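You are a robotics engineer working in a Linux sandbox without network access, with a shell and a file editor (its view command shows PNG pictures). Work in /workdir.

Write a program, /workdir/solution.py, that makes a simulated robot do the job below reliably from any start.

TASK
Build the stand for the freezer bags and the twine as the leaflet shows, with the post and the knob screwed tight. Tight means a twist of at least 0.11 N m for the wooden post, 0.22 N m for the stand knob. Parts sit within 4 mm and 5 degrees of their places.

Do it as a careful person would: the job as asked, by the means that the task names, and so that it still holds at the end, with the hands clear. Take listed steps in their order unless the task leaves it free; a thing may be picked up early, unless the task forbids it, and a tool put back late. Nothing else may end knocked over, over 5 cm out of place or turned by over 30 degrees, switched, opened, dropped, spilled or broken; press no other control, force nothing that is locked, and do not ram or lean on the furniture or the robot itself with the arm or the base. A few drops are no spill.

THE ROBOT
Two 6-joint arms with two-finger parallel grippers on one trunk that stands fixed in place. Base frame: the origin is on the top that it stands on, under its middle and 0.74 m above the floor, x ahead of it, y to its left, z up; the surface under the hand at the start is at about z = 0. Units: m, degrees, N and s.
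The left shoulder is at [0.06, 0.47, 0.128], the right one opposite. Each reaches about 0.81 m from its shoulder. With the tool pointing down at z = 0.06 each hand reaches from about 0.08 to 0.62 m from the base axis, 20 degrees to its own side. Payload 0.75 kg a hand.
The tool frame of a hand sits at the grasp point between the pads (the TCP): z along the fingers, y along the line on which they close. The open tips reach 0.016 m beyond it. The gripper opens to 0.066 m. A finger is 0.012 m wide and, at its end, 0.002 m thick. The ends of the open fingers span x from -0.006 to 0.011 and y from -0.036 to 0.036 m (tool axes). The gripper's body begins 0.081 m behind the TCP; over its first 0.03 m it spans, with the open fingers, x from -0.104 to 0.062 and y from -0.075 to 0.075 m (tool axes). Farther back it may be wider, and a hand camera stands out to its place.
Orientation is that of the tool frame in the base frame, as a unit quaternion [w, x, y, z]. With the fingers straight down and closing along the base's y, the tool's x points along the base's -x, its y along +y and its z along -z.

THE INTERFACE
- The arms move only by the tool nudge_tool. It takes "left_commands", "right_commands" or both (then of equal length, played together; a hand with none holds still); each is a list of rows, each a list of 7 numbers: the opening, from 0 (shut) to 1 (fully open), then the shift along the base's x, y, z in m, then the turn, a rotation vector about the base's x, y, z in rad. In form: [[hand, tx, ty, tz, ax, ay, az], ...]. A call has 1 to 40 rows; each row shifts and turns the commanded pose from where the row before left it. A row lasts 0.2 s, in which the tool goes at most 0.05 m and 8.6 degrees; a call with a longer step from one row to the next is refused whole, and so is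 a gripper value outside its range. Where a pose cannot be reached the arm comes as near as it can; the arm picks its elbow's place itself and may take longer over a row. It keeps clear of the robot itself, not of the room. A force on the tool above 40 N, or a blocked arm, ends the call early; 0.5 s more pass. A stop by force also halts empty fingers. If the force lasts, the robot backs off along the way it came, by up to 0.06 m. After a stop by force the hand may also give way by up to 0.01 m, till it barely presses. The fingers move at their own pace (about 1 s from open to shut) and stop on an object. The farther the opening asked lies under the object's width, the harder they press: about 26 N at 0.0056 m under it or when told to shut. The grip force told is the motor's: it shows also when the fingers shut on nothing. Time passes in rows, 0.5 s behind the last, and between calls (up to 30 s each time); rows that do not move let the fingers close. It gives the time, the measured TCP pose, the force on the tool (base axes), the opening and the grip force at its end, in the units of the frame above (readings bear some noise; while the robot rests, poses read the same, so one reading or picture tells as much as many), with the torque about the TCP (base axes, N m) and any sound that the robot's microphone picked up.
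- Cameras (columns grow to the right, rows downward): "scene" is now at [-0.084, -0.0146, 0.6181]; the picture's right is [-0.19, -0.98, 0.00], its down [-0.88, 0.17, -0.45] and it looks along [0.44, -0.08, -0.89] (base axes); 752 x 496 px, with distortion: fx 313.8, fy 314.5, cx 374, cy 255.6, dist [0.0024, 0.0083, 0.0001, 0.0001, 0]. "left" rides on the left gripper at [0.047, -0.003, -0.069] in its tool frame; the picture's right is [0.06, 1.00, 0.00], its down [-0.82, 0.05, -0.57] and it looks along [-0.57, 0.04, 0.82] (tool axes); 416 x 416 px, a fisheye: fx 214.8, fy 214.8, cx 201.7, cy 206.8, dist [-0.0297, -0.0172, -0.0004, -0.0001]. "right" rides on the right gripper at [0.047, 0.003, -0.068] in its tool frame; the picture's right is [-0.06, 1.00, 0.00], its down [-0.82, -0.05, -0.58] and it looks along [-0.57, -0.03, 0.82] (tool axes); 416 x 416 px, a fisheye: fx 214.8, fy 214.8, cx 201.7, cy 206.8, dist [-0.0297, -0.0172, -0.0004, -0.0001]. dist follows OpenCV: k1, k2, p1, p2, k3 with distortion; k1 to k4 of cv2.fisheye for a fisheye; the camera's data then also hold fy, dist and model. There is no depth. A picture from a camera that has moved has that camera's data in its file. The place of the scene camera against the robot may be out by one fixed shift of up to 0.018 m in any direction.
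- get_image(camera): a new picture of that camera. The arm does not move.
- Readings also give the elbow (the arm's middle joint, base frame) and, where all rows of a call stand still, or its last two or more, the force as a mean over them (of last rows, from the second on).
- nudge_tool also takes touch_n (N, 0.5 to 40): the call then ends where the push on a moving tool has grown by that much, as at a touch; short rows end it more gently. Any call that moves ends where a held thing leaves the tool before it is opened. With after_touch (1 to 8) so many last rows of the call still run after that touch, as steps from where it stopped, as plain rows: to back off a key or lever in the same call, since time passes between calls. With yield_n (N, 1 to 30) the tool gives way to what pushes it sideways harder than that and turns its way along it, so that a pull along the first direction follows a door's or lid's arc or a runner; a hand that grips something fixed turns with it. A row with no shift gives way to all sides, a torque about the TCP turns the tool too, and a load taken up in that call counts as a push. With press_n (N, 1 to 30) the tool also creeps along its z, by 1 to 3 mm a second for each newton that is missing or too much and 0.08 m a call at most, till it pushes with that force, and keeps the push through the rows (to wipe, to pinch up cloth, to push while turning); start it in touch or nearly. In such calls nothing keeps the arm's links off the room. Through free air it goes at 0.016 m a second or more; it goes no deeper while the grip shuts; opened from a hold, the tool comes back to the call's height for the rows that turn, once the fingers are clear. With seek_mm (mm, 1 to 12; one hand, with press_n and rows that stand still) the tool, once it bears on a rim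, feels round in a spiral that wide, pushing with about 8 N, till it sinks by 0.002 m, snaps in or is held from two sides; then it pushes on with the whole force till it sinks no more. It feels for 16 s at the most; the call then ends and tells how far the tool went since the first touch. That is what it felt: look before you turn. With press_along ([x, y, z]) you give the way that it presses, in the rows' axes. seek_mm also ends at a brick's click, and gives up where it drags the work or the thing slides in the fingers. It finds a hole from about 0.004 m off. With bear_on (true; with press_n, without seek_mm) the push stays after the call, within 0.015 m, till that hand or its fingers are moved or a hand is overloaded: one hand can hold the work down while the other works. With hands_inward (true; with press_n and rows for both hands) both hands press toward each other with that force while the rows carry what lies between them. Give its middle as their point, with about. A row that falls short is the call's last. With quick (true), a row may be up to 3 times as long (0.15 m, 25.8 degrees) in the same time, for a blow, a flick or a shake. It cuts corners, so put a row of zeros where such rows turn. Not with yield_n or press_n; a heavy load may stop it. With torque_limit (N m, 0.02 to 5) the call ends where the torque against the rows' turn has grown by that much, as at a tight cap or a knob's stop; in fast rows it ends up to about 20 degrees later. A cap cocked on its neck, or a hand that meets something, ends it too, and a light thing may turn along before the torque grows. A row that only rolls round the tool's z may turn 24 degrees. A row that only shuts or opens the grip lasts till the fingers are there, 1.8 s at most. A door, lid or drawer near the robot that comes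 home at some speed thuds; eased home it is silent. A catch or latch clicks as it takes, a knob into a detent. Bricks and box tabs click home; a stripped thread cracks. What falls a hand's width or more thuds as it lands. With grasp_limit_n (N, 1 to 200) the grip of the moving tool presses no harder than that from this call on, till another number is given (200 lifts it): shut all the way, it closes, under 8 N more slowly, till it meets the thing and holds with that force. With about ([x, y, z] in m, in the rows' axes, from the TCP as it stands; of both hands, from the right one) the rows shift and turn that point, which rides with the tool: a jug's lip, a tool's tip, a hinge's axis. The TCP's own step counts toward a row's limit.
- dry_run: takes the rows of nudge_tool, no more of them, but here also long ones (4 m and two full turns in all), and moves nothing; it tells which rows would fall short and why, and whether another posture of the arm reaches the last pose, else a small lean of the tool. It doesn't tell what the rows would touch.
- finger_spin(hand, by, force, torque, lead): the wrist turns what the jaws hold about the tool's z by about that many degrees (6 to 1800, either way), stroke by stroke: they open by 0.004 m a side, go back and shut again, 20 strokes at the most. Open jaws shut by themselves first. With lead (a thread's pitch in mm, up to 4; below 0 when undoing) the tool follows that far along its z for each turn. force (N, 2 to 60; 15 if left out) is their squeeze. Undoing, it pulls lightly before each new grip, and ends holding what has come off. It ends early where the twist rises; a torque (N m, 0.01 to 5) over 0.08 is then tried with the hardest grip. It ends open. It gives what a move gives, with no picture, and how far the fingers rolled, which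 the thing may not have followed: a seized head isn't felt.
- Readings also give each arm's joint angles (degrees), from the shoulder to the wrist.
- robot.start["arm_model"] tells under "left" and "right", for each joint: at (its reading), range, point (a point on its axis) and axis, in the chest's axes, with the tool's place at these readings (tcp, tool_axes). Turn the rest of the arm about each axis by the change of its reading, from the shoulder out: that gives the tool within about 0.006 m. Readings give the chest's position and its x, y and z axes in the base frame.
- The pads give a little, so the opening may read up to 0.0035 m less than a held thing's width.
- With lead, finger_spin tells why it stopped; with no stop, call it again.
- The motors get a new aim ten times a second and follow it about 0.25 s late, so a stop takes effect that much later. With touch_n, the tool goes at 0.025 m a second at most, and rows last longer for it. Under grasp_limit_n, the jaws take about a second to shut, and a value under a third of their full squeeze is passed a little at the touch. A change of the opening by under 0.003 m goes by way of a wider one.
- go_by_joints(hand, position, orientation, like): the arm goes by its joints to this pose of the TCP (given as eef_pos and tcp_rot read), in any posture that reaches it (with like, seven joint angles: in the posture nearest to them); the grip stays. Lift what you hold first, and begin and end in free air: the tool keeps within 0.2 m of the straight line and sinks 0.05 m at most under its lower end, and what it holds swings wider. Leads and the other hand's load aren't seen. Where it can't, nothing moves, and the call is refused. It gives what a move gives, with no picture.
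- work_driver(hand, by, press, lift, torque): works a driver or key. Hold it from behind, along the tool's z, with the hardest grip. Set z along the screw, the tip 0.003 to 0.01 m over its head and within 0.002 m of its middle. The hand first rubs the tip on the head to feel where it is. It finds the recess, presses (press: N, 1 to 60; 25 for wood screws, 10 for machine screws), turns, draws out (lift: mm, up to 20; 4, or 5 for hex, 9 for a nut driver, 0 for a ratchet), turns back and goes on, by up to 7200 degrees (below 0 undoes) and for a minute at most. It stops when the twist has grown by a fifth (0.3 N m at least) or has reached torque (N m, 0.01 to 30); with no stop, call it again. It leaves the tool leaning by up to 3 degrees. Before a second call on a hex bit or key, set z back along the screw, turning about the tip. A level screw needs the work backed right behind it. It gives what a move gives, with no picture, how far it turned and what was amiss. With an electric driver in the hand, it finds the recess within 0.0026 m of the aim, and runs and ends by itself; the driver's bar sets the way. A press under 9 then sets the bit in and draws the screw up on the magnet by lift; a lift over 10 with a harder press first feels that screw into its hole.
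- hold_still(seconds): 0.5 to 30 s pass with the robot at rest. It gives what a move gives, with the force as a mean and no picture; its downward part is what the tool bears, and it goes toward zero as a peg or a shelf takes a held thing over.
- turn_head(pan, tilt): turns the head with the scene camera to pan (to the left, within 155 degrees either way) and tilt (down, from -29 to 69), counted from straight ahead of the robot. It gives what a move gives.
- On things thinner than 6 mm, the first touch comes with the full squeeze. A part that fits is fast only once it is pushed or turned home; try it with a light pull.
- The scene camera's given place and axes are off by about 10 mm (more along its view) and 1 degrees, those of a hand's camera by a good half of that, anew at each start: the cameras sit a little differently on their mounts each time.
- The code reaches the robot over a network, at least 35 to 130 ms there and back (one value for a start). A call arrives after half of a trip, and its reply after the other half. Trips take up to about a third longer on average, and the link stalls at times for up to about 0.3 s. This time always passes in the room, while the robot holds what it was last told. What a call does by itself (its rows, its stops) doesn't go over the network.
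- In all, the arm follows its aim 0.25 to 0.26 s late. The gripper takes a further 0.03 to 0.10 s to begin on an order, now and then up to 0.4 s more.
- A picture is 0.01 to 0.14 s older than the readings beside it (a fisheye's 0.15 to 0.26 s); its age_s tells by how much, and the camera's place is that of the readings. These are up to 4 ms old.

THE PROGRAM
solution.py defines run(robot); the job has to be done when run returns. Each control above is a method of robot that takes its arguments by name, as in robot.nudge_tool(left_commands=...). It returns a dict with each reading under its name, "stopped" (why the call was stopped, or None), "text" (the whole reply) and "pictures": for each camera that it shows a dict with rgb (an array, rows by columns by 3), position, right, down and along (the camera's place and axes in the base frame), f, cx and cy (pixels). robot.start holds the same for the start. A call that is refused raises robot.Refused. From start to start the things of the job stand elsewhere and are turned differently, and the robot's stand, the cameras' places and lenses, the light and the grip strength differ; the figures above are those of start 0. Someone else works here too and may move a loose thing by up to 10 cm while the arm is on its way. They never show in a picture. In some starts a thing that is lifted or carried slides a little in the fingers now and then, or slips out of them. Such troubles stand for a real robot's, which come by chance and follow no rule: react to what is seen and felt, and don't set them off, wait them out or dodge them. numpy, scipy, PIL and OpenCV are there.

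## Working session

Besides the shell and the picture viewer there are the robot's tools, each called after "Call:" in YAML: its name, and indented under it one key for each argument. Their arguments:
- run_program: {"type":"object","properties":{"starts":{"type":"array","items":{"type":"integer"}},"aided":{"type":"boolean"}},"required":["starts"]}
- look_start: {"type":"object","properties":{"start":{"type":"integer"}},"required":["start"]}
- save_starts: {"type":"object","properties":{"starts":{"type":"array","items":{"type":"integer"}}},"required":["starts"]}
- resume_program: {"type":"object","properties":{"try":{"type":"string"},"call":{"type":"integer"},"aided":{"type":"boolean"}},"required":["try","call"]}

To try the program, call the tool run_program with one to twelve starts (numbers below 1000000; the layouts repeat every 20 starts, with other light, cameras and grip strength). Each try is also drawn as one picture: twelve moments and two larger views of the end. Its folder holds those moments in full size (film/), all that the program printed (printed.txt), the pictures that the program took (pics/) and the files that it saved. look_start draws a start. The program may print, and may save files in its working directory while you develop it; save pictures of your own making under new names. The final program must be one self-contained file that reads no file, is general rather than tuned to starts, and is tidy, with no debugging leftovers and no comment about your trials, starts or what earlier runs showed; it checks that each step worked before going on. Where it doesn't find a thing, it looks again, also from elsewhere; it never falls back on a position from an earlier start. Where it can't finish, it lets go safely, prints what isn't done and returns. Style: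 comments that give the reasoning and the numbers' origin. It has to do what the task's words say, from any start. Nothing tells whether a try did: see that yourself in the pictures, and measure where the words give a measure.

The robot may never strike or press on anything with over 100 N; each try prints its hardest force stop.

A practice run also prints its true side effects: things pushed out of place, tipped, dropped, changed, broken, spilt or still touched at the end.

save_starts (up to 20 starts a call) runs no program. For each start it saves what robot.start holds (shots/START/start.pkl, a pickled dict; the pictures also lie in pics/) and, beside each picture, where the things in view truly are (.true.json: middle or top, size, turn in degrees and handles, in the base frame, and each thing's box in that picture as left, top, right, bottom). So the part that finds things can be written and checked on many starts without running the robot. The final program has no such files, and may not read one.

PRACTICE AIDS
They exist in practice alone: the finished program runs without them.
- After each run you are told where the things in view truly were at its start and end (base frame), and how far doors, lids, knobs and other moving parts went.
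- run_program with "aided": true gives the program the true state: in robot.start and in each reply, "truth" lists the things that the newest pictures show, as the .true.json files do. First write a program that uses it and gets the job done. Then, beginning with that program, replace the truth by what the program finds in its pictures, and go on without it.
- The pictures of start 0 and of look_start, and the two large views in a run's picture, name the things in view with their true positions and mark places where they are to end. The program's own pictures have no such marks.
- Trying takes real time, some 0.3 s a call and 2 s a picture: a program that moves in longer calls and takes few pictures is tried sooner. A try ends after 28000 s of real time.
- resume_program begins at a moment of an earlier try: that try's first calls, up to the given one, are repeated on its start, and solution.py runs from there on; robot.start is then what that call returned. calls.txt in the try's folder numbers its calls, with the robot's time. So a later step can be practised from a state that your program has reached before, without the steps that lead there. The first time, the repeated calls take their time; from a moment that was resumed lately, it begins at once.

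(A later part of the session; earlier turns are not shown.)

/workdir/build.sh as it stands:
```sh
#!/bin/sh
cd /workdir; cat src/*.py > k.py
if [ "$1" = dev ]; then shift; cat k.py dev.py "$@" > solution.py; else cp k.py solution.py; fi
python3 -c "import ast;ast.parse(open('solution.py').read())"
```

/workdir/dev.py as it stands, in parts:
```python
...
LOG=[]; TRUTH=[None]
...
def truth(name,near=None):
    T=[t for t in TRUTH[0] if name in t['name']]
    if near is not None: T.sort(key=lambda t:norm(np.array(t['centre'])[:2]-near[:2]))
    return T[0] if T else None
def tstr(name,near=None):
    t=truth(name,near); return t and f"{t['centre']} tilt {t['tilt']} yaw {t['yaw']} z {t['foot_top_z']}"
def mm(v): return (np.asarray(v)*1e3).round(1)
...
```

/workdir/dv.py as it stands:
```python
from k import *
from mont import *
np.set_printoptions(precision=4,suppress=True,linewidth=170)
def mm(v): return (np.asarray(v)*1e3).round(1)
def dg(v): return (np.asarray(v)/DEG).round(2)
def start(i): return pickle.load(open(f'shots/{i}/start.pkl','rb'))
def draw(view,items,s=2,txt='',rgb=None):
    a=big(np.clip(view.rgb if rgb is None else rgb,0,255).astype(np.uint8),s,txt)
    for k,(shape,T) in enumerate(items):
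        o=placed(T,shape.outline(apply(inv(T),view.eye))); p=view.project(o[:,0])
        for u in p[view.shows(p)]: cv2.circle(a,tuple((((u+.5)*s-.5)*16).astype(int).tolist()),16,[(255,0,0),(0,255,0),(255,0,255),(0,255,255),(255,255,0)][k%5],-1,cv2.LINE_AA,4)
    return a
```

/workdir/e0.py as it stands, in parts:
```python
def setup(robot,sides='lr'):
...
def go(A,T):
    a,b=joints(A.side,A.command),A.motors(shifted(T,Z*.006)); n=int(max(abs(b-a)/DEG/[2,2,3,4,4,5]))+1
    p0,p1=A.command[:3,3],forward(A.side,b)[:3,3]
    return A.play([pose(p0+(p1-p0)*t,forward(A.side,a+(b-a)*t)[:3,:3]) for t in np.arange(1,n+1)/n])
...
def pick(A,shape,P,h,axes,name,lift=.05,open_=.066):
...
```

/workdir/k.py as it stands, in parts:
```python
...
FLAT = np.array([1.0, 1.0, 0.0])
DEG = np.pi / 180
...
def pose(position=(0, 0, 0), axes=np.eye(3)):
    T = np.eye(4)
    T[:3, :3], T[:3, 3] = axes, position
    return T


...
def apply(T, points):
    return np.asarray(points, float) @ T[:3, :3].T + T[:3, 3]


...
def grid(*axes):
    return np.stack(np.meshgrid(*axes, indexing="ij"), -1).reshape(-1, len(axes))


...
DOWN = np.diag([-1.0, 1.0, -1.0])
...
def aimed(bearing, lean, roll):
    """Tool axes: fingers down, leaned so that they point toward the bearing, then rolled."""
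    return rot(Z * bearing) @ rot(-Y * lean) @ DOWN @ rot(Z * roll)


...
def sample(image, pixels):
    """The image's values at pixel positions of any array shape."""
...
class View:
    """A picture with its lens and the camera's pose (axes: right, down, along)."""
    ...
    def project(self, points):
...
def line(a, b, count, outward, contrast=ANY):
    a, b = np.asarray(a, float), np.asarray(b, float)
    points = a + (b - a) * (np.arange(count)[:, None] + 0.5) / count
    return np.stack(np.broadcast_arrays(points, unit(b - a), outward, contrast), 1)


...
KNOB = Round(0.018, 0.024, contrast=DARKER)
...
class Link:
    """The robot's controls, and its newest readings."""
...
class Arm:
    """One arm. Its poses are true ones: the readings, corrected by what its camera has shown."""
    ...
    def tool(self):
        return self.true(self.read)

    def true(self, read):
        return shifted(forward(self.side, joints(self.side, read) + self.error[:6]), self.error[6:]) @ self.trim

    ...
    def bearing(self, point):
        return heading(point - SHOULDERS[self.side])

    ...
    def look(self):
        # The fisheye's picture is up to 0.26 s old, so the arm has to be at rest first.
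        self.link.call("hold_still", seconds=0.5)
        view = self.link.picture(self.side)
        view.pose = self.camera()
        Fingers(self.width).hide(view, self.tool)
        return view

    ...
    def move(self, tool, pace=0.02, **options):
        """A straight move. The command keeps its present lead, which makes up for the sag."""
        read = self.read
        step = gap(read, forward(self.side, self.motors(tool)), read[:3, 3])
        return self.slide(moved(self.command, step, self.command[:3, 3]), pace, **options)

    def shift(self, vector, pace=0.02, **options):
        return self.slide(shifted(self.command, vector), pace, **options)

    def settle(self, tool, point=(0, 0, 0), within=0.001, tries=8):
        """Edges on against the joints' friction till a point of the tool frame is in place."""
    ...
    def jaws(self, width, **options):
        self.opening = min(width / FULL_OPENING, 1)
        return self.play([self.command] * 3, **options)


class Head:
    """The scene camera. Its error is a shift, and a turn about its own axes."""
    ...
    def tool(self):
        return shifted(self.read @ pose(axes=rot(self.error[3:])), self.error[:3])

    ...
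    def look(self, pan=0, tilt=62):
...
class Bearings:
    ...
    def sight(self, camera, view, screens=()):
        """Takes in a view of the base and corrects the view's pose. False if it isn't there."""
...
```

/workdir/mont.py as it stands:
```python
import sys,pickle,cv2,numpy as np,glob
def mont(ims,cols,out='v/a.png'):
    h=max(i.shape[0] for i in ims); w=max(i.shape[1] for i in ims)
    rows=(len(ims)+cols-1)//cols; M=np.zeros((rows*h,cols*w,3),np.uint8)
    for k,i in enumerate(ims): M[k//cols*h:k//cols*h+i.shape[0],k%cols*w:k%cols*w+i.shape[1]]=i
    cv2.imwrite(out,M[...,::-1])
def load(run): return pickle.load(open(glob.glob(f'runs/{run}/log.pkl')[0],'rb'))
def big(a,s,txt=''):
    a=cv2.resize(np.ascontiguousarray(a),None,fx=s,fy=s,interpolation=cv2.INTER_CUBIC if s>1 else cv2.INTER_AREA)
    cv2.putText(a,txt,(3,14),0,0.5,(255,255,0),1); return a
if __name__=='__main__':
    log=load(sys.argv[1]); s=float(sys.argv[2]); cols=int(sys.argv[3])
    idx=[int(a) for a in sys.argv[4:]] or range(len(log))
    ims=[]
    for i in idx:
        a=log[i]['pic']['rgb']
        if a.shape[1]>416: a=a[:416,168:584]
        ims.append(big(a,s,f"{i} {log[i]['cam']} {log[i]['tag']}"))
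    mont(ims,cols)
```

View /workdir/v/a.png

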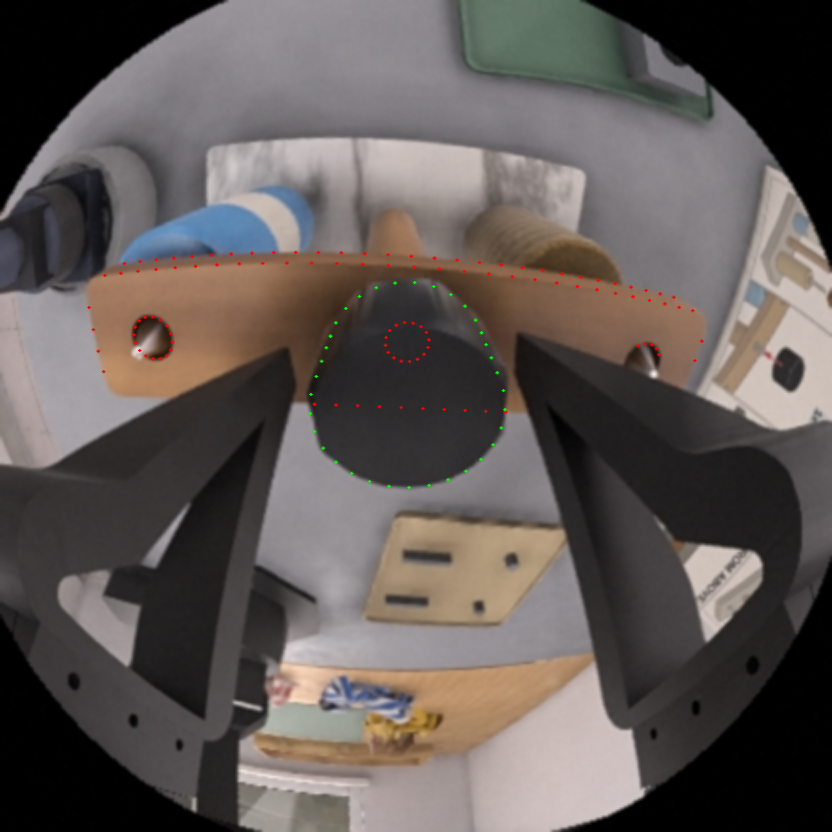

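```bash
cd /workdir
cat > e.py <<'E'
def shot(A,tag,other=None):
    v=A.look(); LOG[-1].update(tag=tag,pose=v.pose,tool=A.tool,other=other.tool if other else None,ow=other.width if other else None)
def experiment(robot):
    link,L,R,H,K,base,T0=setup(robot); B=base.foot*FLAT
    go(L,pose([.25,.08,.22],aimed(0,0,0))); go(R,pose([.25,-.2,.32],aimed(np.pi/2,.8,0)))
    for a in (0,-45,-90,-135,-180):
        go(L,pose([.25,.08,.22],aimed(a*DEG,0,0))); shot(R,f'hand{a}',L)
    go(R,R.home)
    P=pose(np.array(T0['knob']['centre'])*FLAT); az=L.bearing(P[:3,3])
    go(L,pose([.33,.02,.2],aimed(-.4,.5,0))); go(L,pose([.39,-.01,.05],aimed(-.4,.6,0))); shot(L,'knobside')
    go(L,pose([.39,-.01,.1],aimed(-.4,.6,0)))
    G=pick(L,KNOB,P,.02,aimed(-.4,.6,0),'knob',lift=.04)
    go(L,pose([.3,.0,.12],aimed(-.9,.6,0))); go(L,pose([.25,.0,.3],aimed(-np.pi/2,.6,0))); go(R,pose([.25,-.2,.28],aimed(np.pi/2,.8,0)));  go(R,pose([.25,-.09,.28],aimed(np.pi/2,.8,0))); shot(R,'knobheld',L); shot(L,'knobown')
    go(R,pose([.25,-.2,.28],aimed(np.pi/2,.8,0))); go(L,pose([.25,-.03,.42],aimed(-np.pi/2,1.3,0))); go(R,pose([.25,-.08,.3],aimed(np.pi/2,.9,0)));shot(R,'knobunder',L)
    go(L,L.home)
    go(R,pose([.3,-.3,.28],aimed(.5,.3,0)));go(R,pose([.24,-.38,.07],aimed(.2,.5,0))); shot(R,'refill'); go(R,pose([.3,-.3,.28],aimed(.5,.3,0)))
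    go(L,pose([.22,.25,.2],aimed(0,.5,0))); go(L,pose([.22,.22,.07],aimed(0,.5,0))); shot(L,'rack'); go(L,pose([.22,.25,.25],aimed(0,.5,0))); go(L,L.home)
    Q=aimed(R.bearing(B),0,0); go(R,pose(B+Z*.25,Q)); go(R,pose(B+Z*.09,Q)); shot(R,'stud'); R.move(pose(B+Z*.046,Q),.005); R.settle(pose(B+Z*.046,Q)); shot(R,'stud2'); R.jaws(0); print(R.width)
    for k in range(6):
        R.shift(X*.015,.003); print(R.force,mm(R.tool[:3,3]-B),R.width,tstr('marble'))
    R.shift(-X*.008); R.jaws(.05); R.shift(Z*.2); go(R,R.home); H.look(); v=H.look(); print(K.sight(H,v)); LOG[-1].update(pose=v.pose)
E
./build.sh dev e0.py e.py
```

```text
(no output)
```

Call:
run_program:
  starts: [0]
  aided: true

```text
start 0: the program ran to its end; ended at 252 s after 133 calls; force stops 0; side effects: bs knob is still touched; picture: runs/018_start0/film.png
truly, at the start (base frame, m): marble base middle [0.208, -0.012, 0.02], turned -177.0 degrees; pointed rod middle [0.341, 0.272, 0.093], turned -80.0 degrees; pointed rod middle [0.351, 0.219, 0.093], turned -80.0 degrees; freezer bag roll middle [0.209, -0.163, 0.065], turned -21.0 degrees; twine spool middle [0.383, -0.13, 0.05], turned -17.0 degrees; wooden yoke middle [0.273, -0.363, 0.021], turned -96.0 degrees; wooden post middle [0.362, 0.16, 0.085], turned 100.0 degrees; stand knob middle [0.438, -0.03, 0.012], turned 102.0 degrees; post tray middle [0.312, 0.208, 0.017], turned -80.0 degrees; bag stand leaflet middle [0.591, -0.084, 0.133], turned -91.0 degrees; refill tray middle [0.322, -0.368, 0.01], turned -96.0 degrees
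truly, at the end (base frame, m): marble base middle [0.264, 0.0, 0.02], turned 178.0 degrees; pointed rod middle [0.341, 0.272, 0.093], turned -80.0 degrees; pointed rod middle [0.351, 0.219, 0.093], turned -80.0 degrees; freezer bag roll middle [0.209, -0.163, 0.065], turned -21.0 degrees; twine spool middle [0.383, -0.13, 0.05], turned -17.0 degrees; wooden yoke middle [0.273, -0.363, 0.021], turned -96.0 degrees; wooden post middle [0.362, 0.16, 0.085], turned 100.0 degrees; stand knob middle [0.28, 0.421, 0.283], turned 118.0 degrees; refill tray middle [0.322, -0.368, 0.01], turned -96.0 degrees; post tray middle [0.312, 0.208, 0.017], turned -80.0 degrees
```

```bash
cd /workdir && tail -n +11 runs/018*/out.txt | cut -c1-200; python3 -c "
from mont import *
L=[l for l in load('018_start0') if not l['tag'].startswith('c')]
mont([big(l['pic']['rgb'],1,l['tag']) for l in L if l['tag'] not in ('hand-135',)],4)"
```

```text
knob seen 0.7060523777123647 [441.8 -26.8  -1.4] [0.08 0.03] [0.438, -0.03, 0.012] tilt 0 yaw 102.0 z [0.0, 0.024]
False [ 1.   1.1 -1.1]
w 0.0341 [0.432, -0.039, 0.012] tilt 0 yaw 100.0 z [0.0, 0.024]
  held 0.61 12 foot [ 7.7 -0.2 13.9] axis [-29.91  -0.28] world mid [437.3 -27.2  36.4] tilt [-1.86 -1.01]
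[0.438, -0.031, 0.033] tilt 2 yaw 100.0 z [0.02, 0.046]
0.0071
[ -8.2 -11.1  -0.1] [ 1.1 -1.  45.6] 0.0071 [0.208, -0.012, 0.02] tilt 0 yaw -177.0 z [0.0, 0.04]
[-11.4 -13.3   2.6] [ 3.8  1.9 45.7] 0.0071 [0.21, -0.01, 0.02] tilt 0 yaw -178.0 z [0.0, 0.04]
[-11.3  -9.7   0.4] [15.2  6.7 45.7] 0.0071 [0.222, -0.005, 0.02] tilt 0 yaw -179.0 z [0.0, 0.04]
[-12.3  -8.3  -0.3] [27.8  9.2 45.9] 0.0074 [0.234, -0.003, 0.02] tilt 0 yaw 180.0 z [0.0, 0.04]
[-12.   -6.6   0.6] [43.5 11.5 46.3] 0.0074 [0.25, -0.001, 0.02] tilt 0 yaw 179.0 z [0.0, 0.04]
[-11.7  -7.9   0.1] [57.2 12.6 46.6] 0.0074 [0.264, 0.0, 0.02] tilt 0 yaw 178.0 z [0.0, 0.04]
True
```

View /workdir/v/a.png

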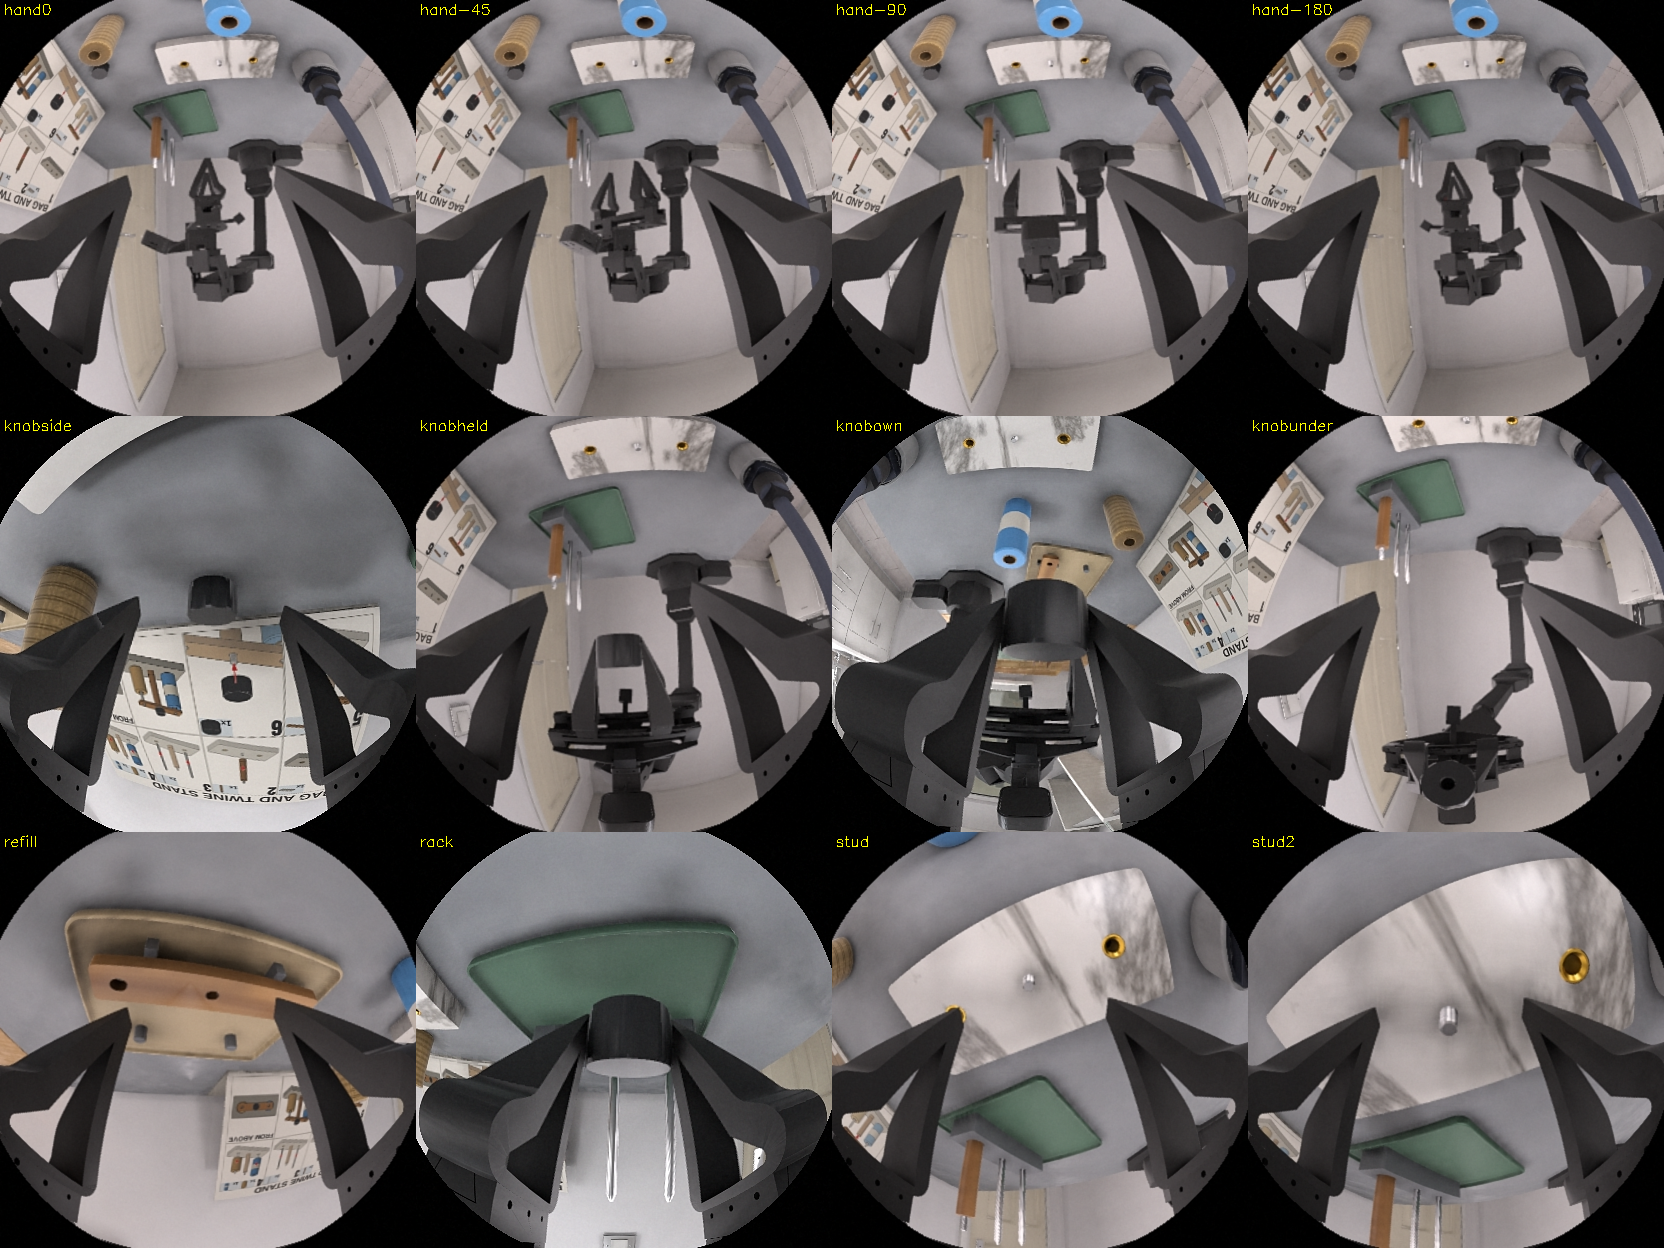

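```bash
cd /workdir
cat > t7.py <<'E'
from dv import *
L={l['tag']:l for l in load('018_start0')}
ims=[]
for tag,ax in (('hand0',0),('hand-180',0),('hand-90',1)):
    l=L[tag]; v=View(l['pic']); v.pose=l['pose']; T=l['other']
    g=grid(np.arange(-.28,.03,.0005),np.arange(-.14,.14,.0005)); P=np.zeros((len(g),3)); P[:,2]=g[:,0]; P[:,ax]=g[:,1]
    im=sample(v.rgb,v.project(apply(T,P))).reshape(-1,560,3); im=(np.clip(im/255,0,1)**.55*255).astype(np.uint8).copy()
    for k in range(0,620,40): cv2.line(im,(0,k),(560,k),(255,120,120),1); cv2.putText(im,str(k//2-280),(0,k),0,.4,(255,255,0))
    for k in range(0,560,40): cv2.line(im,(k,0),(k,620),(255,120,120),1); cv2.putText(im,str(k//2-140),(k,615),0,.4,(255,255,0))
    ims.append(im)
mont(ims,3)
import json
for i in range(20):
    t={x['name']:x for f in glob.glob(f'shots/{i}/pics/*.true.json') for x in json.load(open(f))['things']}
    f=lambda n:(f"{t[n]['centre'][0]:.2f},{t[n]['centre'][1]:5.2f}"+(f",{t[n]['yaw']:4.0f}" if n[:2] in('ma','po','re','ba') else '')) if n in t else '-'
    print(i,' | '.join(f(n) for n in ['marble base','post tray','refill tray','bag stand leaflet','freezer bag roll','twine spool','stand knob']),t.get('bag stand leaflet',{}).get('size'))
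E
python3 t7.py
```

```text
0 0.21,-0.01,-177 | 0.31, 0.21, -80 | 0.32,-0.37, -96 | 0.59,-0.08, -91 | 0.21,-0.16 | 0.38,-0.13 | 0.44,-0.03 [0.42, 0.193, 0.265]
1 0.39,-0.03,-138 | 0.37, 0.28, -78 | 0.39,-0.27, -89 | 0.63, 0.03, -89 | 0.42,-0.26 | 0.22,-0.24 | 0.22, 0.06 [0.42, 0.193, 0.265]
2 0.19,-0.06,  39 | 0.41, 0.29, -99 | 0.35,-0.29, -90 | 0.64, 0.01, -88 | 0.51,-0.34 | 0.46,-0.17 | 0.48, 0.09 [0.42, 0.193, 0.265]
3 0.27, 0.01, -67 | 0.31, 0.33, -76 | 0.33,-0.29, -93 | 0.57, 0.02, -89 | 0.42,-0.07 | 0.11,-0.29 | 0.42, 0.10 [0.42, 0.193, 0.265]
4 0.30,-0.09, -92 | 0.31, 0.24, -80 | 0.31,-0.39, -95 | 0.59,-0.03, -92 | 0.18, 0.05 | 0.40,-0.22 | 0.44,-0.10 [0.42, 0.193, 0.265]
5 0.34,-0.04,-143 | 0.33, 0.20, -98 | 0.33,-0.39, -81 | 0.58,-0.10, -87 | 0.18,-0.38 | 0.38,-0.20 | 0.29, 0.14 [0.42, 0.193, 0.265]
6 0.17, 0.03,  75 | 0.19, 0.27, -95 | 0.19,-0.24, -93 | 0.42,-0.02, -86 | -0.07,-0.17 | 0.24,-0.26 | 0.37, 0.45 [0.42, 0.193, 0.265]
7 0.28, 0.05,-174 | 0.26, 0.26, -90 | 0.25,-0.27, -91 | 0.53,-0.10, -89 | 0.23,-0.07 | 0.39,-0.38 | 0.39, 0.36 [0.42, 0.193, 0.265]
8 0.20, 0.04, -59 | 0.30, 0.30, -90 | 0.32,-0.23, -86 | 0.59,-0.01, -91 | 0.36,-0.38 | 0.42,-0.07 | 0.44, 0.28 [0.42, 0.193, 0.265]
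9 0.29,-0.06, -93 | 0.34, 0.24,-116 | 0.32,-0.37, -90 | 0.57,-0.13, -94 | 0.44,-0.48 | 0.39,-0.16 | 0.20,-0.02 [0.42, 0.193, 0.265]
10 0.16, 0.02,  80 | 0.36, 0.32, -85 | 0.30,-0.24, -90 | 0.55,-0.03, -99 | 0.18,-0.16 | 0.28,-0.44 | 0.20, 0.29 [0.42, 0.193, 0.265]
11 0.21, 0.06, 133 | 0.32, 0.34,-105 | 0.30,-0.24, -90 | - | 0.45,-0.24 | 0.16,-0.18 | 0.43, 0.04 None
12 0.22, 0.04,  15 | 0.33, 0.28,-126 | 0.32,-0.32, -72 | 0.59, 0.06, -89 | 0.39, 0.07 | 0.38,-0.16 | 0.25, 0.26 [0.42, 0.193, 0.265]
13 0.26, 0.01,  53 | 0.25, 0.26, -92 | 0.26,-0.29, -90 | 0.52, 0.01, -93 | 0.37,-0.16 | 0.38,-0.27 | 0.39, 0.27 [0.42, 0.193, 0.265]
14 0.20, 0.06, -29 | 0.32, 0.35, -68 | 0.34,-0.20, -94 | - | 0.17,-0.32 | 0.38,-0.02 | 0.40, 0.07 None
15 0.27,-0.07,-133 | 0.25, 0.19, -92 | 0.26,-0.34, -90 | 0.53,-0.05, -90 | 0.09,-0.30 | 0.39,-0.40 | 0.39, 0.19 [0.42, 0.193, 0.265]
16 0.23,-0.02,-144 | 0.29, 0.23, -86 | 0.26,-0.28, -84 | 0.53,-0.11, -92 | 0.28,-0.20 | 0.37,-0.23 | 0.33, 0.40 [0.42, 0.193, 0.265]
17 0.29, 0.04,  27 | 0.32, 0.30, -85 | 0.32,-0.20, -87 | 0.57, 0.10, -97 | 0.38,-0.38 | 0.16,-0.13 | 0.18, 0.22 [0.42, 0.193, 0.265]
18 0.32,-0.07, -80 | 0.35, 0.20, -80 | 0.32,-0.37, -96 | 0.58,-0.16, -86 | 0.43,-0.41 | 0.15,-0.13 | 0.15,-0.02 [0.42, 0.193, 0.265]
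19 0.22,-0.00,-159 | 0.28, 0.22, -77 | 0.26,-0.31, -93 | 0.51,-0.02, -91 | 0.28,-0.15 | 0.13,-0.19 | 0.28, 0.39 [0.42, 0.193, 0.265]
```

View /workdir/v/a.png

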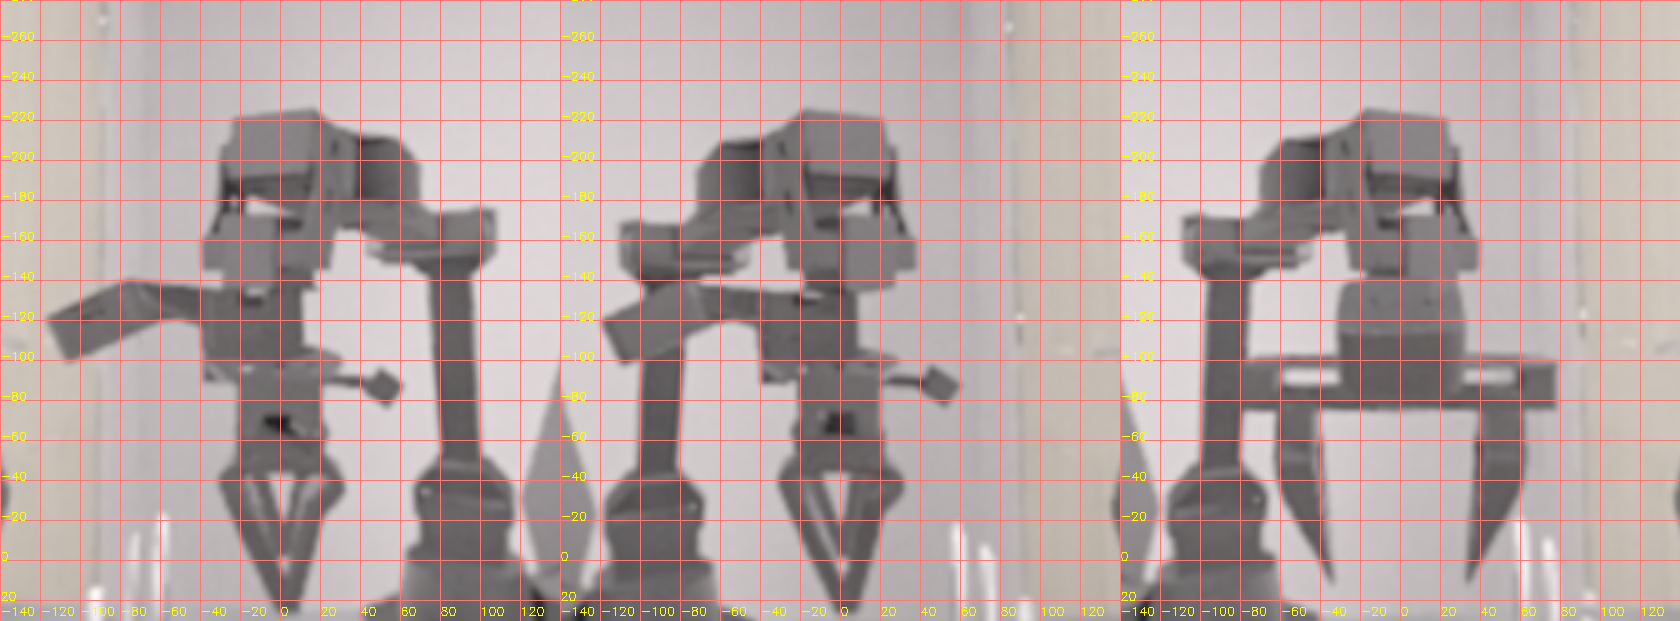

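```bash
cd /workdir && cat > e.py <<'E'
def experiment(robot):
    link=Link(robot); L,R,H=Arm(link,'left'),Arm(link,'right'),Head(link)
    for A in (L,R):
        A.command[:3,:3]=DOWN; go(A,pose([.28,.42 if A is L else -.42,.28],DOWN))
    H.look(0,66); L.look(); R.look()
E
./build.sh dev e0.py e.py
```

```text
(no output)
```

Call:
run_program:
  starts: [21,22,23,24,25,26,27,28,29,30,31,32]
  aided: true

```text
start 21: the program ran to its end; ended at 14 s after 9 calls; force stops 0; side effects: none; picture: runs/019_start21/film.png
truly, at the start (base frame, m): marble base middle [0.386, -0.028, 0.02], turned -138.0 degrees; pointed rod middle [0.395, 0.341, 0.093], turned -78.0 degrees; pointed rod middle [0.406, 0.288, 0.093], turned -78.0 degrees; freezer bag roll middle [0.423, -0.258, 0.069], turned -129.0 degrees; twine spool middle [0.22, -0.242, 0.05], turned 8.0 degrees; wooden yoke middle [0.337, -0.272, 0.021], turned -89.0 degrees; wooden post middle [0.418, 0.229, 0.085], turned 102.0 degrees; stand knob middle [0.216, 0.055, 0.012], turned -177.0 degrees; post tray middle [0.367, 0.276, 0.017], turned -78.0 degrees; refill tray middle [0.387, -0.271, 0.01], turned -89.0 degrees; bag stand leaflet middle [0.628, 0.029, 0.133], turned -89.0 degrees
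truly, at the end (base frame, m): marble base middle [0.386, -0.028, 0.02], turned -138.0 degrees; pointed rod middle [0.395, 0.341, 0.093], turned -78.0 degrees; pointed rod middle [0.406, 0.288, 0.093], turned -78.0 degrees; freezer bag roll middle [0.423, -0.258, 0.069], turned -129.0 degrees; twine spool middle [0.22, -0.242, 0.05], turned 8.0 degrees; wooden yoke middle [0.337, -0.272, 0.021], turned -89.0 degrees; wooden post middle [0.418, 0.229, 0.085], turned 102.0 degrees; stand knob middle [0.216, 0.055, 0.012], turned -177.0 degrees; post tray middle [0.367, 0.276, 0.017], turned -78.0 degrees; refill tray middle [0.387, -0.271, 0.01], turned -89.0 degrees; blue dish cloth middle [0.29, -0.748, 0.019], its own corners [[0.385, -0.808, 0.004], [0.338, -0.716, 0.002], [0.253, -0.657, 0.001], [0.249, -0.858, 0.002]], 26% lying open

start 22: the program ran to its end; ended at 15 s after 9 calls; force stops 0; side effects: none; picture: runs/019_start22/film.png
truly, at the start (base frame, m): marble base middle [0.189, -0.057, 0.02], turned 39.0 degrees; pointed rod middle [0.462, 0.344, 0.093], turned -99.0 degrees; pointed rod middle [0.453, 0.29, 0.093], turned -99.0 degrees; freezer bag roll middle [0.509, -0.338, 0.065], turned -100.0 degrees; twine spool middle [0.457, -0.165, 0.05], turned -24.0 degrees; wooden yoke middle [0.305, -0.295, 0.021], turned -90.0 degrees; wooden post middle [0.443, 0.231, 0.085], turned 81.0 degrees; stand knob middle [0.477, 0.087, 0.012], turned -170.0 degrees; post tray middle [0.413, 0.293, 0.017], turned -99.0 degrees; refill tray middle [0.355, -0.295, 0.01], turned -90.0 degrees; bag stand leaflet middle [0.644, 0.006, 0.133], turned -88.0 degrees
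truly, at the end (base frame, m): marble base middle [0.189, -0.057, 0.02], turned 39.0 degrees; pointed rod middle [0.462, 0.344, 0.093], turned -99.0 degrees; pointed rod middle [0.453, 0.29, 0.093], turned -99.0 degrees; freezer bag roll middle [0.509, -0.338, 0.065], turned -100.0 degrees; twine spool middle [0.457, -0.165, 0.05], turned -24.0 degrees; wooden yoke middle [0.305, -0.295, 0.021], turned -90.0 degrees; wooden post middle [0.443, 0.231, 0.085], turned 81.0 degrees; stand knob middle [0.477, 0.087, 0.012], turned -170.0 degrees; refill tray middle [0.355, -0.295, 0.01], turned -90.0 degrees; post tray middle [0.413, 0.293, 0.017], turned -99.0 degrees; blue dish cloth middle [0.29, -0.748, 0.019], its own corners [[0.385, -0.809, 0.004], [0.338, -0.717, 0.002], [0.253, -0.657, 0.001], [0.248, -0.858, 0.002]], 26% lying open

start 23: the program ran to its end; ended at 15 s after 9 calls; force stops 0; side effects: none; picture: runs/019_start23/film.png
truly, at the start (base frame, m): marble base middle [0.267, 0.013, 0.02], turned -67.0 degrees; pointed rod middle [0.338, 0.4, 0.093], turned -76.0 degrees; pointed rod middle [0.352, 0.347, 0.093], turned -76.0 degrees; freezer bag roll middle [0.418, -0.075, 0.065], turned -156.0 degrees; twine spool middle [0.109, -0.29, 0.05], turned -11.0 degrees; wooden yoke middle [0.284, -0.284, 0.021], turned -93.0 degrees; wooden post middle [0.366, 0.289, 0.085], turned 104.0 degrees; stand knob middle [0.425, 0.104, 0.012], turned 61.0 degrees; bag stand leaflet middle [0.575, 0.018, 0.133], turned -89.0 degrees; post tray middle [0.314, 0.334, 0.017], turned -76.0 degrees; refill tray middle [0.334, -0.286, 0.01], turned -93.0 degrees
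truly, at the end (base frame, m): marble base middle [0.267, 0.013, 0.02], turned -67.0 degrees; pointed rod middle [0.338, 0.4, 0.093], turned -76.0 degrees; pointed rod middle [0.352, 0.347, 0.093], turned -76.0 degrees; freezer bag roll middle [0.418, -0.075, 0.065], turned -156.0 degrees; twine spool middle [0.109, -0.29, 0.05], turned -11.0 degrees; wooden yoke middle [0.284, -0.284, 0.021], turned -93.0 degrees; wooden post middle [0.366, 0.289, 0.085], turned 104.0 degrees; stand knob middle [0.425, 0.104, 0.012], turned 61.0 degrees; post tray middle [0.314, 0.334, 0.017], turned -76.0 degrees; refill tray middle [0.334, -0.286, 0.01], turned -93.0 degrees; blue dish cloth middle [0.24, -0.698, 0.019], its own corners [[0.335, -0.759, 0.004], [0.288, -0.667, 0.002], [0.203, -0.607, 0.001], [0.198, -0.808, 0.002]], 26% lying open

start 24: the program ran to its end; ended at 14 s after 9 calls; force stops 0; side effects: none; picture: runs/019_start24/film.png
truly, at the start (base frame, m): marble base middle [0.297, -0.087, 0.02], turned -92.0 degrees; pointed rod middle [0.335, 0.308, 0.093], turned -80.0 degrees; pointed rod middle [0.345, 0.255, 0.093], turned -80.0 degrees; freezer bag roll middle [0.178, 0.046, 0.065], turned -14.0 degrees; twine spool middle [0.404, -0.219, 0.05], turned -145.0 degrees; wooden yoke middle [0.256, -0.387, 0.021], turned -95.0 degrees; wooden post middle [0.355, 0.196, 0.085], turned 100.0 degrees; stand knob middle [0.44, -0.097, 0.012], turned -145.0 degrees; post tray middle [0.306, 0.244, 0.017], turned -80.0 degrees; bag stand leaflet middle [0.591, -0.034, 0.133], turned -92.0 degrees; refill tray middle [0.306, -0.391, 0.01], turned -95.0 degrees
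truly, at the end (base frame, m): marble base middle [0.297, -0.087, 0.02], turned -92.0 degrees; pointed rod middle [0.335, 0.308, 0.093], turned -80.0 degrees; pointed rod middle [0.345, 0.255, 0.093], turned -80.0 degrees; freezer bag roll middle [0.178, 0.046, 0.065], turned -14.0 degrees; twine spool middle [0.404, -0.219, 0.05], turned -145.0 degrees; wooden yoke middle [0.256, -0.387, 0.021], turned -95.0 degrees; wooden post middle [0.355, 0.196, 0.085], turned 100.0 degrees; stand knob middle [0.44, -0.097, 0.012], turned -145.0 degrees; refill tray middle [0.306, -0.391, 0.01], turned -95.0 degrees; post tray middle [0.306, 0.244, 0.017], turned -80.0 degrees

start 25: the program ran to its end; ended at 14 s after 9 calls; force stops 0; side effects: none; picture: runs/019_start25/film.png
truly, at the start (base frame, m): marble base middle [0.341, -0.045, 0.02], turned -143.0 degrees; pointed rod middle [0.376, 0.25, 0.093], turned -98.0 degrees; pointed rod middle [0.369, 0.197, 0.093], turned -98.0 degrees; freezer bag roll middle [0.184, -0.376, 0.065], turned 141.0 degrees; twine spool middle [0.379, -0.205, 0.05], turned 31.0 degrees; wooden yoke middle [0.285, -0.398, 0.021], turned -81.0 degrees; wooden post middle [0.361, 0.137, 0.085], turned 82.0 degrees; stand knob middle [0.294, 0.136, 0.016], turned 127.0 degrees; post tray middle [0.329, 0.198, 0.017], turned -98.0 degrees; bag stand leaflet middle [0.585, -0.095, 0.133], turned -87.0 degrees; refill tray middle [0.334, -0.39, 0.01], turned -81.0 degrees
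truly, at the end (base frame, m): marble base middle [0.341, -0.045, 0.02], turned -143.0 degrees; pointed rod middle [0.376, 0.25, 0.093], turned -98.0 degrees; pointed rod middle [0.369, 0.197, 0.093], turned -98.0 degrees; freezer bag roll middle [0.184, -0.376, 0.065], turned 141.0 degrees; twine spool middle [0.379, -0.205, 0.05], turned 31.0 degrees; wooden yoke middle [0.285, -0.398, 0.021], turned -81.0 degrees; wooden post middle [0.361, 0.137, 0.085], turned 82.0 degrees; stand knob middle [0.294, 0.136, 0.016], turned 127.0 degrees; refill tray middle [0.334, -0.39, 0.01], turned -81.0 degrees; post tray middle [0.329, 0.198, 0.017], turned -98.0 degrees

start 26: the program ran to its end; ended at 15 s after 9 calls; force stops 0; side effects: none; picture: runs/019_start26/film.png
truly, at the start (base frame, m): marble base middle [0.169, 0.029, 0.02], turned 75.0 degrees; pointed rod middle [0.236, 0.328, 0.093], turned -95.0 degrees; pointed rod middle [0.231, 0.274, 0.093], turned -95.0 degrees; freezer bag roll middle [-0.073, -0.171, 0.065], turned -53.0 degrees; twine spool middle [0.237, -0.26, 0.054], turned -8.0 degrees; wooden yoke middle [0.138, -0.236, 0.021], turned -93.0 degrees; wooden post middle [0.225, 0.215, 0.085], turned 85.0 degrees; stand knob middle [0.369, 0.447, 0.012], turned 179.0 degrees; bag stand leaflet middle [0.422, -0.019, 0.133], turned -86.0 degrees; post tray middle [0.191, 0.274, 0.017], turned -95.0 degrees; refill tray middle [0.188, -0.239, 0.01], turned -93.0 degrees
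truly, at the end (base frame, m): marble base middle [0.169, 0.029, 0.02], turned 75.0 degrees; pointed rod middle [0.236, 0.328, 0.093], turned -95.0 degrees; pointed rod middle [0.231, 0.274, 0.093], turned -95.0 degrees; freezer bag roll middle [-0.073, -0.171, 0.065], turned -53.0 degrees; twine spool middle [0.237, -0.26, 0.054], turned -8.0 degrees; wooden yoke middle [0.138, -0.236, 0.021], turned -93.0 degrees; wooden post middle [0.225, 0.215, 0.085], turned 85.0 degrees; stand knob middle [0.369, 0.447, 0.012], turned 179.0 degrees; post tray middle [0.191, 0.274, 0.017], turned -95.0 degrees; refill tray middle [0.188, -0.239, 0.01], turned -93.0 degrees; blue dish cloth middle [0.09, -0.698, 0.019], its own corners [[0.185, -0.759, 0.004], [0.138, -0.667, 0.002], [0.053, -0.607, 0.001], [0.048, -0.808, 0.002]], 26% lying open

start 27: the program ran to its end; ended at 15 s after 9 calls; force stops 0; side effects: none; picture: runs/019_start27/film.png
truly, at the start (base frame, m): marble base middle [0.277, 0.049, 0.02], turned -174.0 degrees; pointed rod middle [0.295, 0.313, 0.093], turned -90.0 degrees; pointed rod middle [0.295, 0.259, 0.093], turned -90.0 degrees; freezer bag roll middle [0.234, -0.074, 0.065], turned 22.0 degrees; twine spool middle [0.392, -0.375, 0.05], turned 43.0 degrees; wooden yoke middle [0.198, -0.273, 0.021], turned -91.0 degrees; wooden post middle [0.295, 0.199, 0.085], turned 90.0 degrees; stand knob middle [0.389, 0.364, 0.012], turned -20.0 degrees; bag stand leaflet middle [0.531, -0.101, 0.133], turned -89.0 degrees; post tray middle [0.255, 0.255, 0.017], turned -90.0 degrees; refill tray middle [0.248, -0.273, 0.01], turned -91.0 degrees
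truly, at the end (base frame, m): marble base middle [0.277, 0.049, 0.02], turned -174.0 degrees; pointed rod middle [0.295, 0.313, 0.093], turned -90.0 degrees; pointed rod middle [0.295, 0.259, 0.093], turned -90.0 degrees; freezer bag roll middle [0.234, -0.074, 0.065], turned 22.0 degrees; twine spool middle [0.392, -0.375, 0.05], turned 43.0 degrees; wooden yoke middle [0.198, -0.273, 0.021], turned -91.0 degrees; wooden post middle [0.295, 0.199, 0.085], turned 90.0 degrees; stand knob middle [0.389, 0.364, 0.012], turned -20.0 degrees; post tray middle [0.255, 0.255, 0.017], turned -90.0 degrees; refill tray middle [0.248, -0.273, 0.01], turned -91.0 degrees; blue dish cloth middle [0.19, -0.748, 0.019], its own corners [[0.285, -0.809, 0.004], [0.238, -0.716, 0.002], [0.153, -0.657, 0.001], [0.149, -0.858, 0.002]], 26% lying open

start 28: the program ran to its end; ended at 14 s after 9 calls; force stops 0; side effects: none; picture: runs/019_start28/film.png
truly, at the start (base frame, m): marble base middle [0.201, 0.042, 0.02], turned -60.0 degrees; pointed rod middle [0.345, 0.363, 0.093], turned -90.0 degrees; pointed rod middle [0.345, 0.309, 0.093], turned -90.0 degrees; freezer bag roll middle [0.355, -0.382, 0.065], turned -29.0 degrees; twine spool middle [0.419, -0.066, 0.05], turned -98.0 degrees; wooden yoke middle [0.273, -0.235, 0.021], turned -86.0 degrees; wooden post middle [0.345, 0.249, 0.085], turned 90.0 degrees; stand knob middle [0.442, 0.276, 0.012], turned -13.0 degrees; bag stand leaflet middle [0.594, -0.007, 0.133], turned -91.0 degrees; post tray middle [0.305, 0.305, 0.017], turned -90.0 degrees; refill tray middle [0.323, -0.231, 0.01], turned -86.0 degrees
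truly, at the end (base frame, m): marble base middle [0.201, 0.042, 0.02], turned -60.0 degrees; pointed rod middle [0.345, 0.363, 0.093], turned -90.0 degrees; pointed rod middle [0.345, 0.309, 0.093], turned -90.0 degrees; freezer bag roll middle [0.355, -0.382, 0.065], turned -29.0 degrees; twine spool middle [0.419, -0.066, 0.05], turned -98.0 degrees; wooden yoke middle [0.273, -0.235, 0.021], turned -86.0 degrees; wooden post middle [0.345, 0.249, 0.085], turned 90.0 degrees; stand knob middle [0.442, 0.276, 0.012], turned -13.0 degrees; post tray middle [0.305, 0.305, 0.017], turned -90.0 degrees; refill tray middle [0.323, -0.231, 0.01], turned -86.0 degrees; blue dish cloth middle [0.24, -0.698, 0.019], its own corners [[0.335, -0.759, 0.004], [0.288, -0.667, 0.002], [0.203, -0.607, 0.001], [0.198, -0.808, 0.002]], 26% lying open

start 29: the program ran to its end; ended at 14 s after 9 calls; force stops 0; side effects: none; picture: runs/019_start29/film.png
truly, at the start (base frame, m): marble base middle [0.291, -0.061, 0.02], turned -93.0 degrees; pointed rod middle [0.398, 0.277, 0.093], turned -116.0 degrees; pointed rod middle [0.374, 0.229, 0.093], turned -116.0 degrees; freezer bag roll middle [0.437, -0.485, 0.065], turned 118.0 degrees; twine spool middle [0.392, -0.161, 0.05], turned 4.0 degrees; wooden yoke middle [0.271, -0.366, 0.021], turned -90.0 degrees; wooden post middle [0.348, 0.175, 0.085], turned 64.0 degrees; stand knob middle [0.196, -0.024, 0.012], turned -81.0 degrees; post tray middle [0.337, 0.243, 0.017], turned -116.0 degrees; bag stand leaflet middle [0.567, -0.132, 0.133], turned -94.0 degrees; refill tray middle [0.321, -0.366, 0.01], turned -90.0 degrees
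truly, at the end (base frame, m): marble base middle [0.291, -0.061, 0.02], turned -93.0 degrees; pointed rod middle [0.398, 0.277, 0.093], turned -116.0 degrees; pointed rod middle [0.374, 0.229, 0.093], turned -116.0 degrees; freezer bag roll middle [0.437, -0.485, 0.065], turned 118.0 degrees; twine spool middle [0.392, -0.161, 0.05], turned 4.0 degrees; wooden yoke middle [0.271, -0.366, 0.021], turned -90.0 degrees; wooden post middle [0.348, 0.175, 0.085], turned 64.0 degrees; stand knob middle [0.196, -0.024, 0.012], turned -81.0 degrees; refill tray middle [0.321, -0.366, 0.01], turned -90.0 degrees; post tray middle [0.337, 0.243, 0.017], turned -116.0 degrees

start 30: the program ran to its end; ended at 14 s after 9 calls; force stops 0; side effects: none; picture: runs/019_start30/film.png
truly, at the start (base frame, m): marble base middle [0.164, 0.023, 0.02], turned 80.0 degrees; pointed rod middle [0.392, 0.382, 0.093], turned -85.0 degrees; pointed rod middle [0.397, 0.328, 0.093], turned -85.0 degrees; freezer bag roll middle [0.178, -0.16, 0.065], turned -168.0 degrees; twine spool middle [0.282, -0.438, 0.05], turned -81.0 degrees; wooden yoke middle [0.255, -0.245, 0.021], turned -90.0 degrees; wooden post middle [0.402, 0.268, 0.085], turned 95.0 degrees; stand knob middle [0.201, 0.293, 0.012], turned -87.0 degrees; bag stand leaflet middle [0.548, -0.029, 0.133], turned -99.0 degrees; refill tray middle [0.305, -0.245, 0.01], turned -90.0 degrees; post tray middle [0.357, 0.32, 0.017], turned -85.0 degrees
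truly, at the end (base frame, m): marble base middle [0.164, 0.023, 0.02], turned 80.0 degrees; pointed rod middle [0.392, 0.382, 0.093], turned -85.0 degrees; pointed rod middle [0.397, 0.328, 0.093], turned -85.0 degrees; freezer bag roll middle [0.178, -0.16, 0.065], turned -168.0 degrees; twine spool middle [0.282, -0.438, 0.05], turned -81.0 degrees; wooden yoke middle [0.255, -0.245, 0.021], turned -90.0 degrees; wooden post middle [0.402, 0.268, 0.085], turned 95.0 degrees; stand knob middle [0.201, 0.293, 0.012], turned -87.0 degrees; post tray middle [0.357, 0.32, 0.017], turned -85.0 degrees; refill tray middle [0.305, -0.245, 0.01], turned -90.0 degrees; blue dish cloth middle [0.24, -0.698, 0.019], its own corners [[0.335, -0.759, 0.004], [0.288, -0.666, 0.002], [0.203, -0.607, 0.001], [0.199, -0.808, 0.002]], 26% lying open

start 31: the program ran to its end; ended at 15 s after 9 calls; force stops 0; side effects: none; picture: runs/019_start31/film.png
truly, at the start (base frame, m): marble base middle [0.206, 0.061, 0.02], turned 133.0 degrees; pointed rod middle [0.377, 0.385, 0.093], turned -104.0 degrees; pointed rod middle [0.364, 0.332, 0.093], turned -104.0 degrees; freezer bag roll middle [0.445, -0.244, 0.065], turned -134.0 degrees; twine spool middle [0.156, -0.176, 0.05], turned 127.0 degrees; wooden yoke middle [0.255, -0.245, 0.021], turned -90.0 degrees; wooden post middle [0.349, 0.274, 0.085], turned 76.0 degrees; stand knob middle [0.427, 0.038, 0.012], turned 53.0 degrees; bag stand leaflet middle [0.594, -0.043, 0.133], turned -90.0 degrees; post tray middle [0.324, 0.338, 0.017], turned -104.0 degrees; refill tray middle [0.305, -0.245, 0.01], turned -90.0 degrees
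truly, at the end (base frame, m): marble base middle [0.206, 0.061, 0.02], turned 133.0 degrees; pointed rod middle [0.377, 0.385, 0.093], turned -104.0 degrees; pointed rod middle [0.364, 0.332, 0.093], turned -104.0 degrees; freezer bag roll middle [0.445, -0.244, 0.065], turned -134.0 degrees; twine spool middle [0.156, -0.176, 0.05], turned 127.0 degrees; wooden yoke middle [0.255, -0.245, 0.021], turned -90.0 degrees; wooden post middle [0.349, 0.274, 0.085], turned 76.0 degrees; stand knob middle [0.427, 0.038, 0.012], turned 53.0 degrees; post tray middle [0.324, 0.338, 0.017], turned -104.0 degrees; refill tray middle [0.305, -0.245, 0.01], turned -90.0 degrees; blue dish cloth middle [0.24, -0.698, 0.019], its own corners [[0.335, -0.759, 0.004], [0.288, -0.666, 0.002], [0.203, -0.607, 0.001], [0.199, -0.808, 0.002]], 26% lying open

start 32: the program ran to its end; ended at 15 s after 9 calls; force stops 0; side effects: none; picture: runs/019_start32/film.png
truly, at the start (base frame, m): marble base middle [0.221, 0.044, 0.02], turned 15.0 degrees; pointed rod middle [0.396, 0.3, 0.093], turned -126.0 degrees; pointed rod middle [0.363, 0.257, 0.093], turned -126.0 degrees; freezer bag roll middle [0.392, 0.072, 0.065], turned 23.0 degrees; twine spool middle [0.381, -0.158, 0.05], turned -38.0 degrees; wooden yoke middle [0.273, -0.338, 0.021], turned -72.0 degrees; wooden post middle [0.328, 0.208, 0.085], turned 54.0 degrees; stand knob middle [0.253, 0.259, 0.016], turned 157.0 degrees; post tray middle [0.329, 0.277, 0.017], turned -126.0 degrees; bag stand leaflet middle [0.594, 0.059, 0.133], turned -89.0 degrees; refill tray middle [0.32, -0.323, 0.01], turned -72.0 degrees
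truly, at the end (base frame, m): marble base middle [0.221, 0.044, 0.02], turned 15.0 degrees; pointed rod middle [0.396, 0.3, 0.093], turned -126.0 degrees; pointed rod middle [0.363, 0.257, 0.093], turned -126.0 degrees; freezer bag roll middle [0.392, 0.072, 0.065], turned 23.0 degrees; twine spool middle [0.381, -0.158, 0.05], turned -38.0 degrees; wooden yoke middle [0.273, -0.338, 0.021], turned -72.0 degrees; wooden post middle [0.328, 0.208, 0.085], turned 54.0 degrees; stand knob middle [0.253, 0.259, 0.016], turned 157.0 degrees; refill tray middle [0.32, -0.323, 0.01], turned -72.0 degrees; post tray middle [0.329, 0.277, 0.017], turned -126.0 degrees; blue dish cloth middle [0.24, -0.748, 0.019], its own corners [[0.335, -0.809, 0.004], [0.288, -0.717, 0.002], [0.203, -0.657, 0.001], [0.198, -0.858, 0.002]], 26% lying open
```

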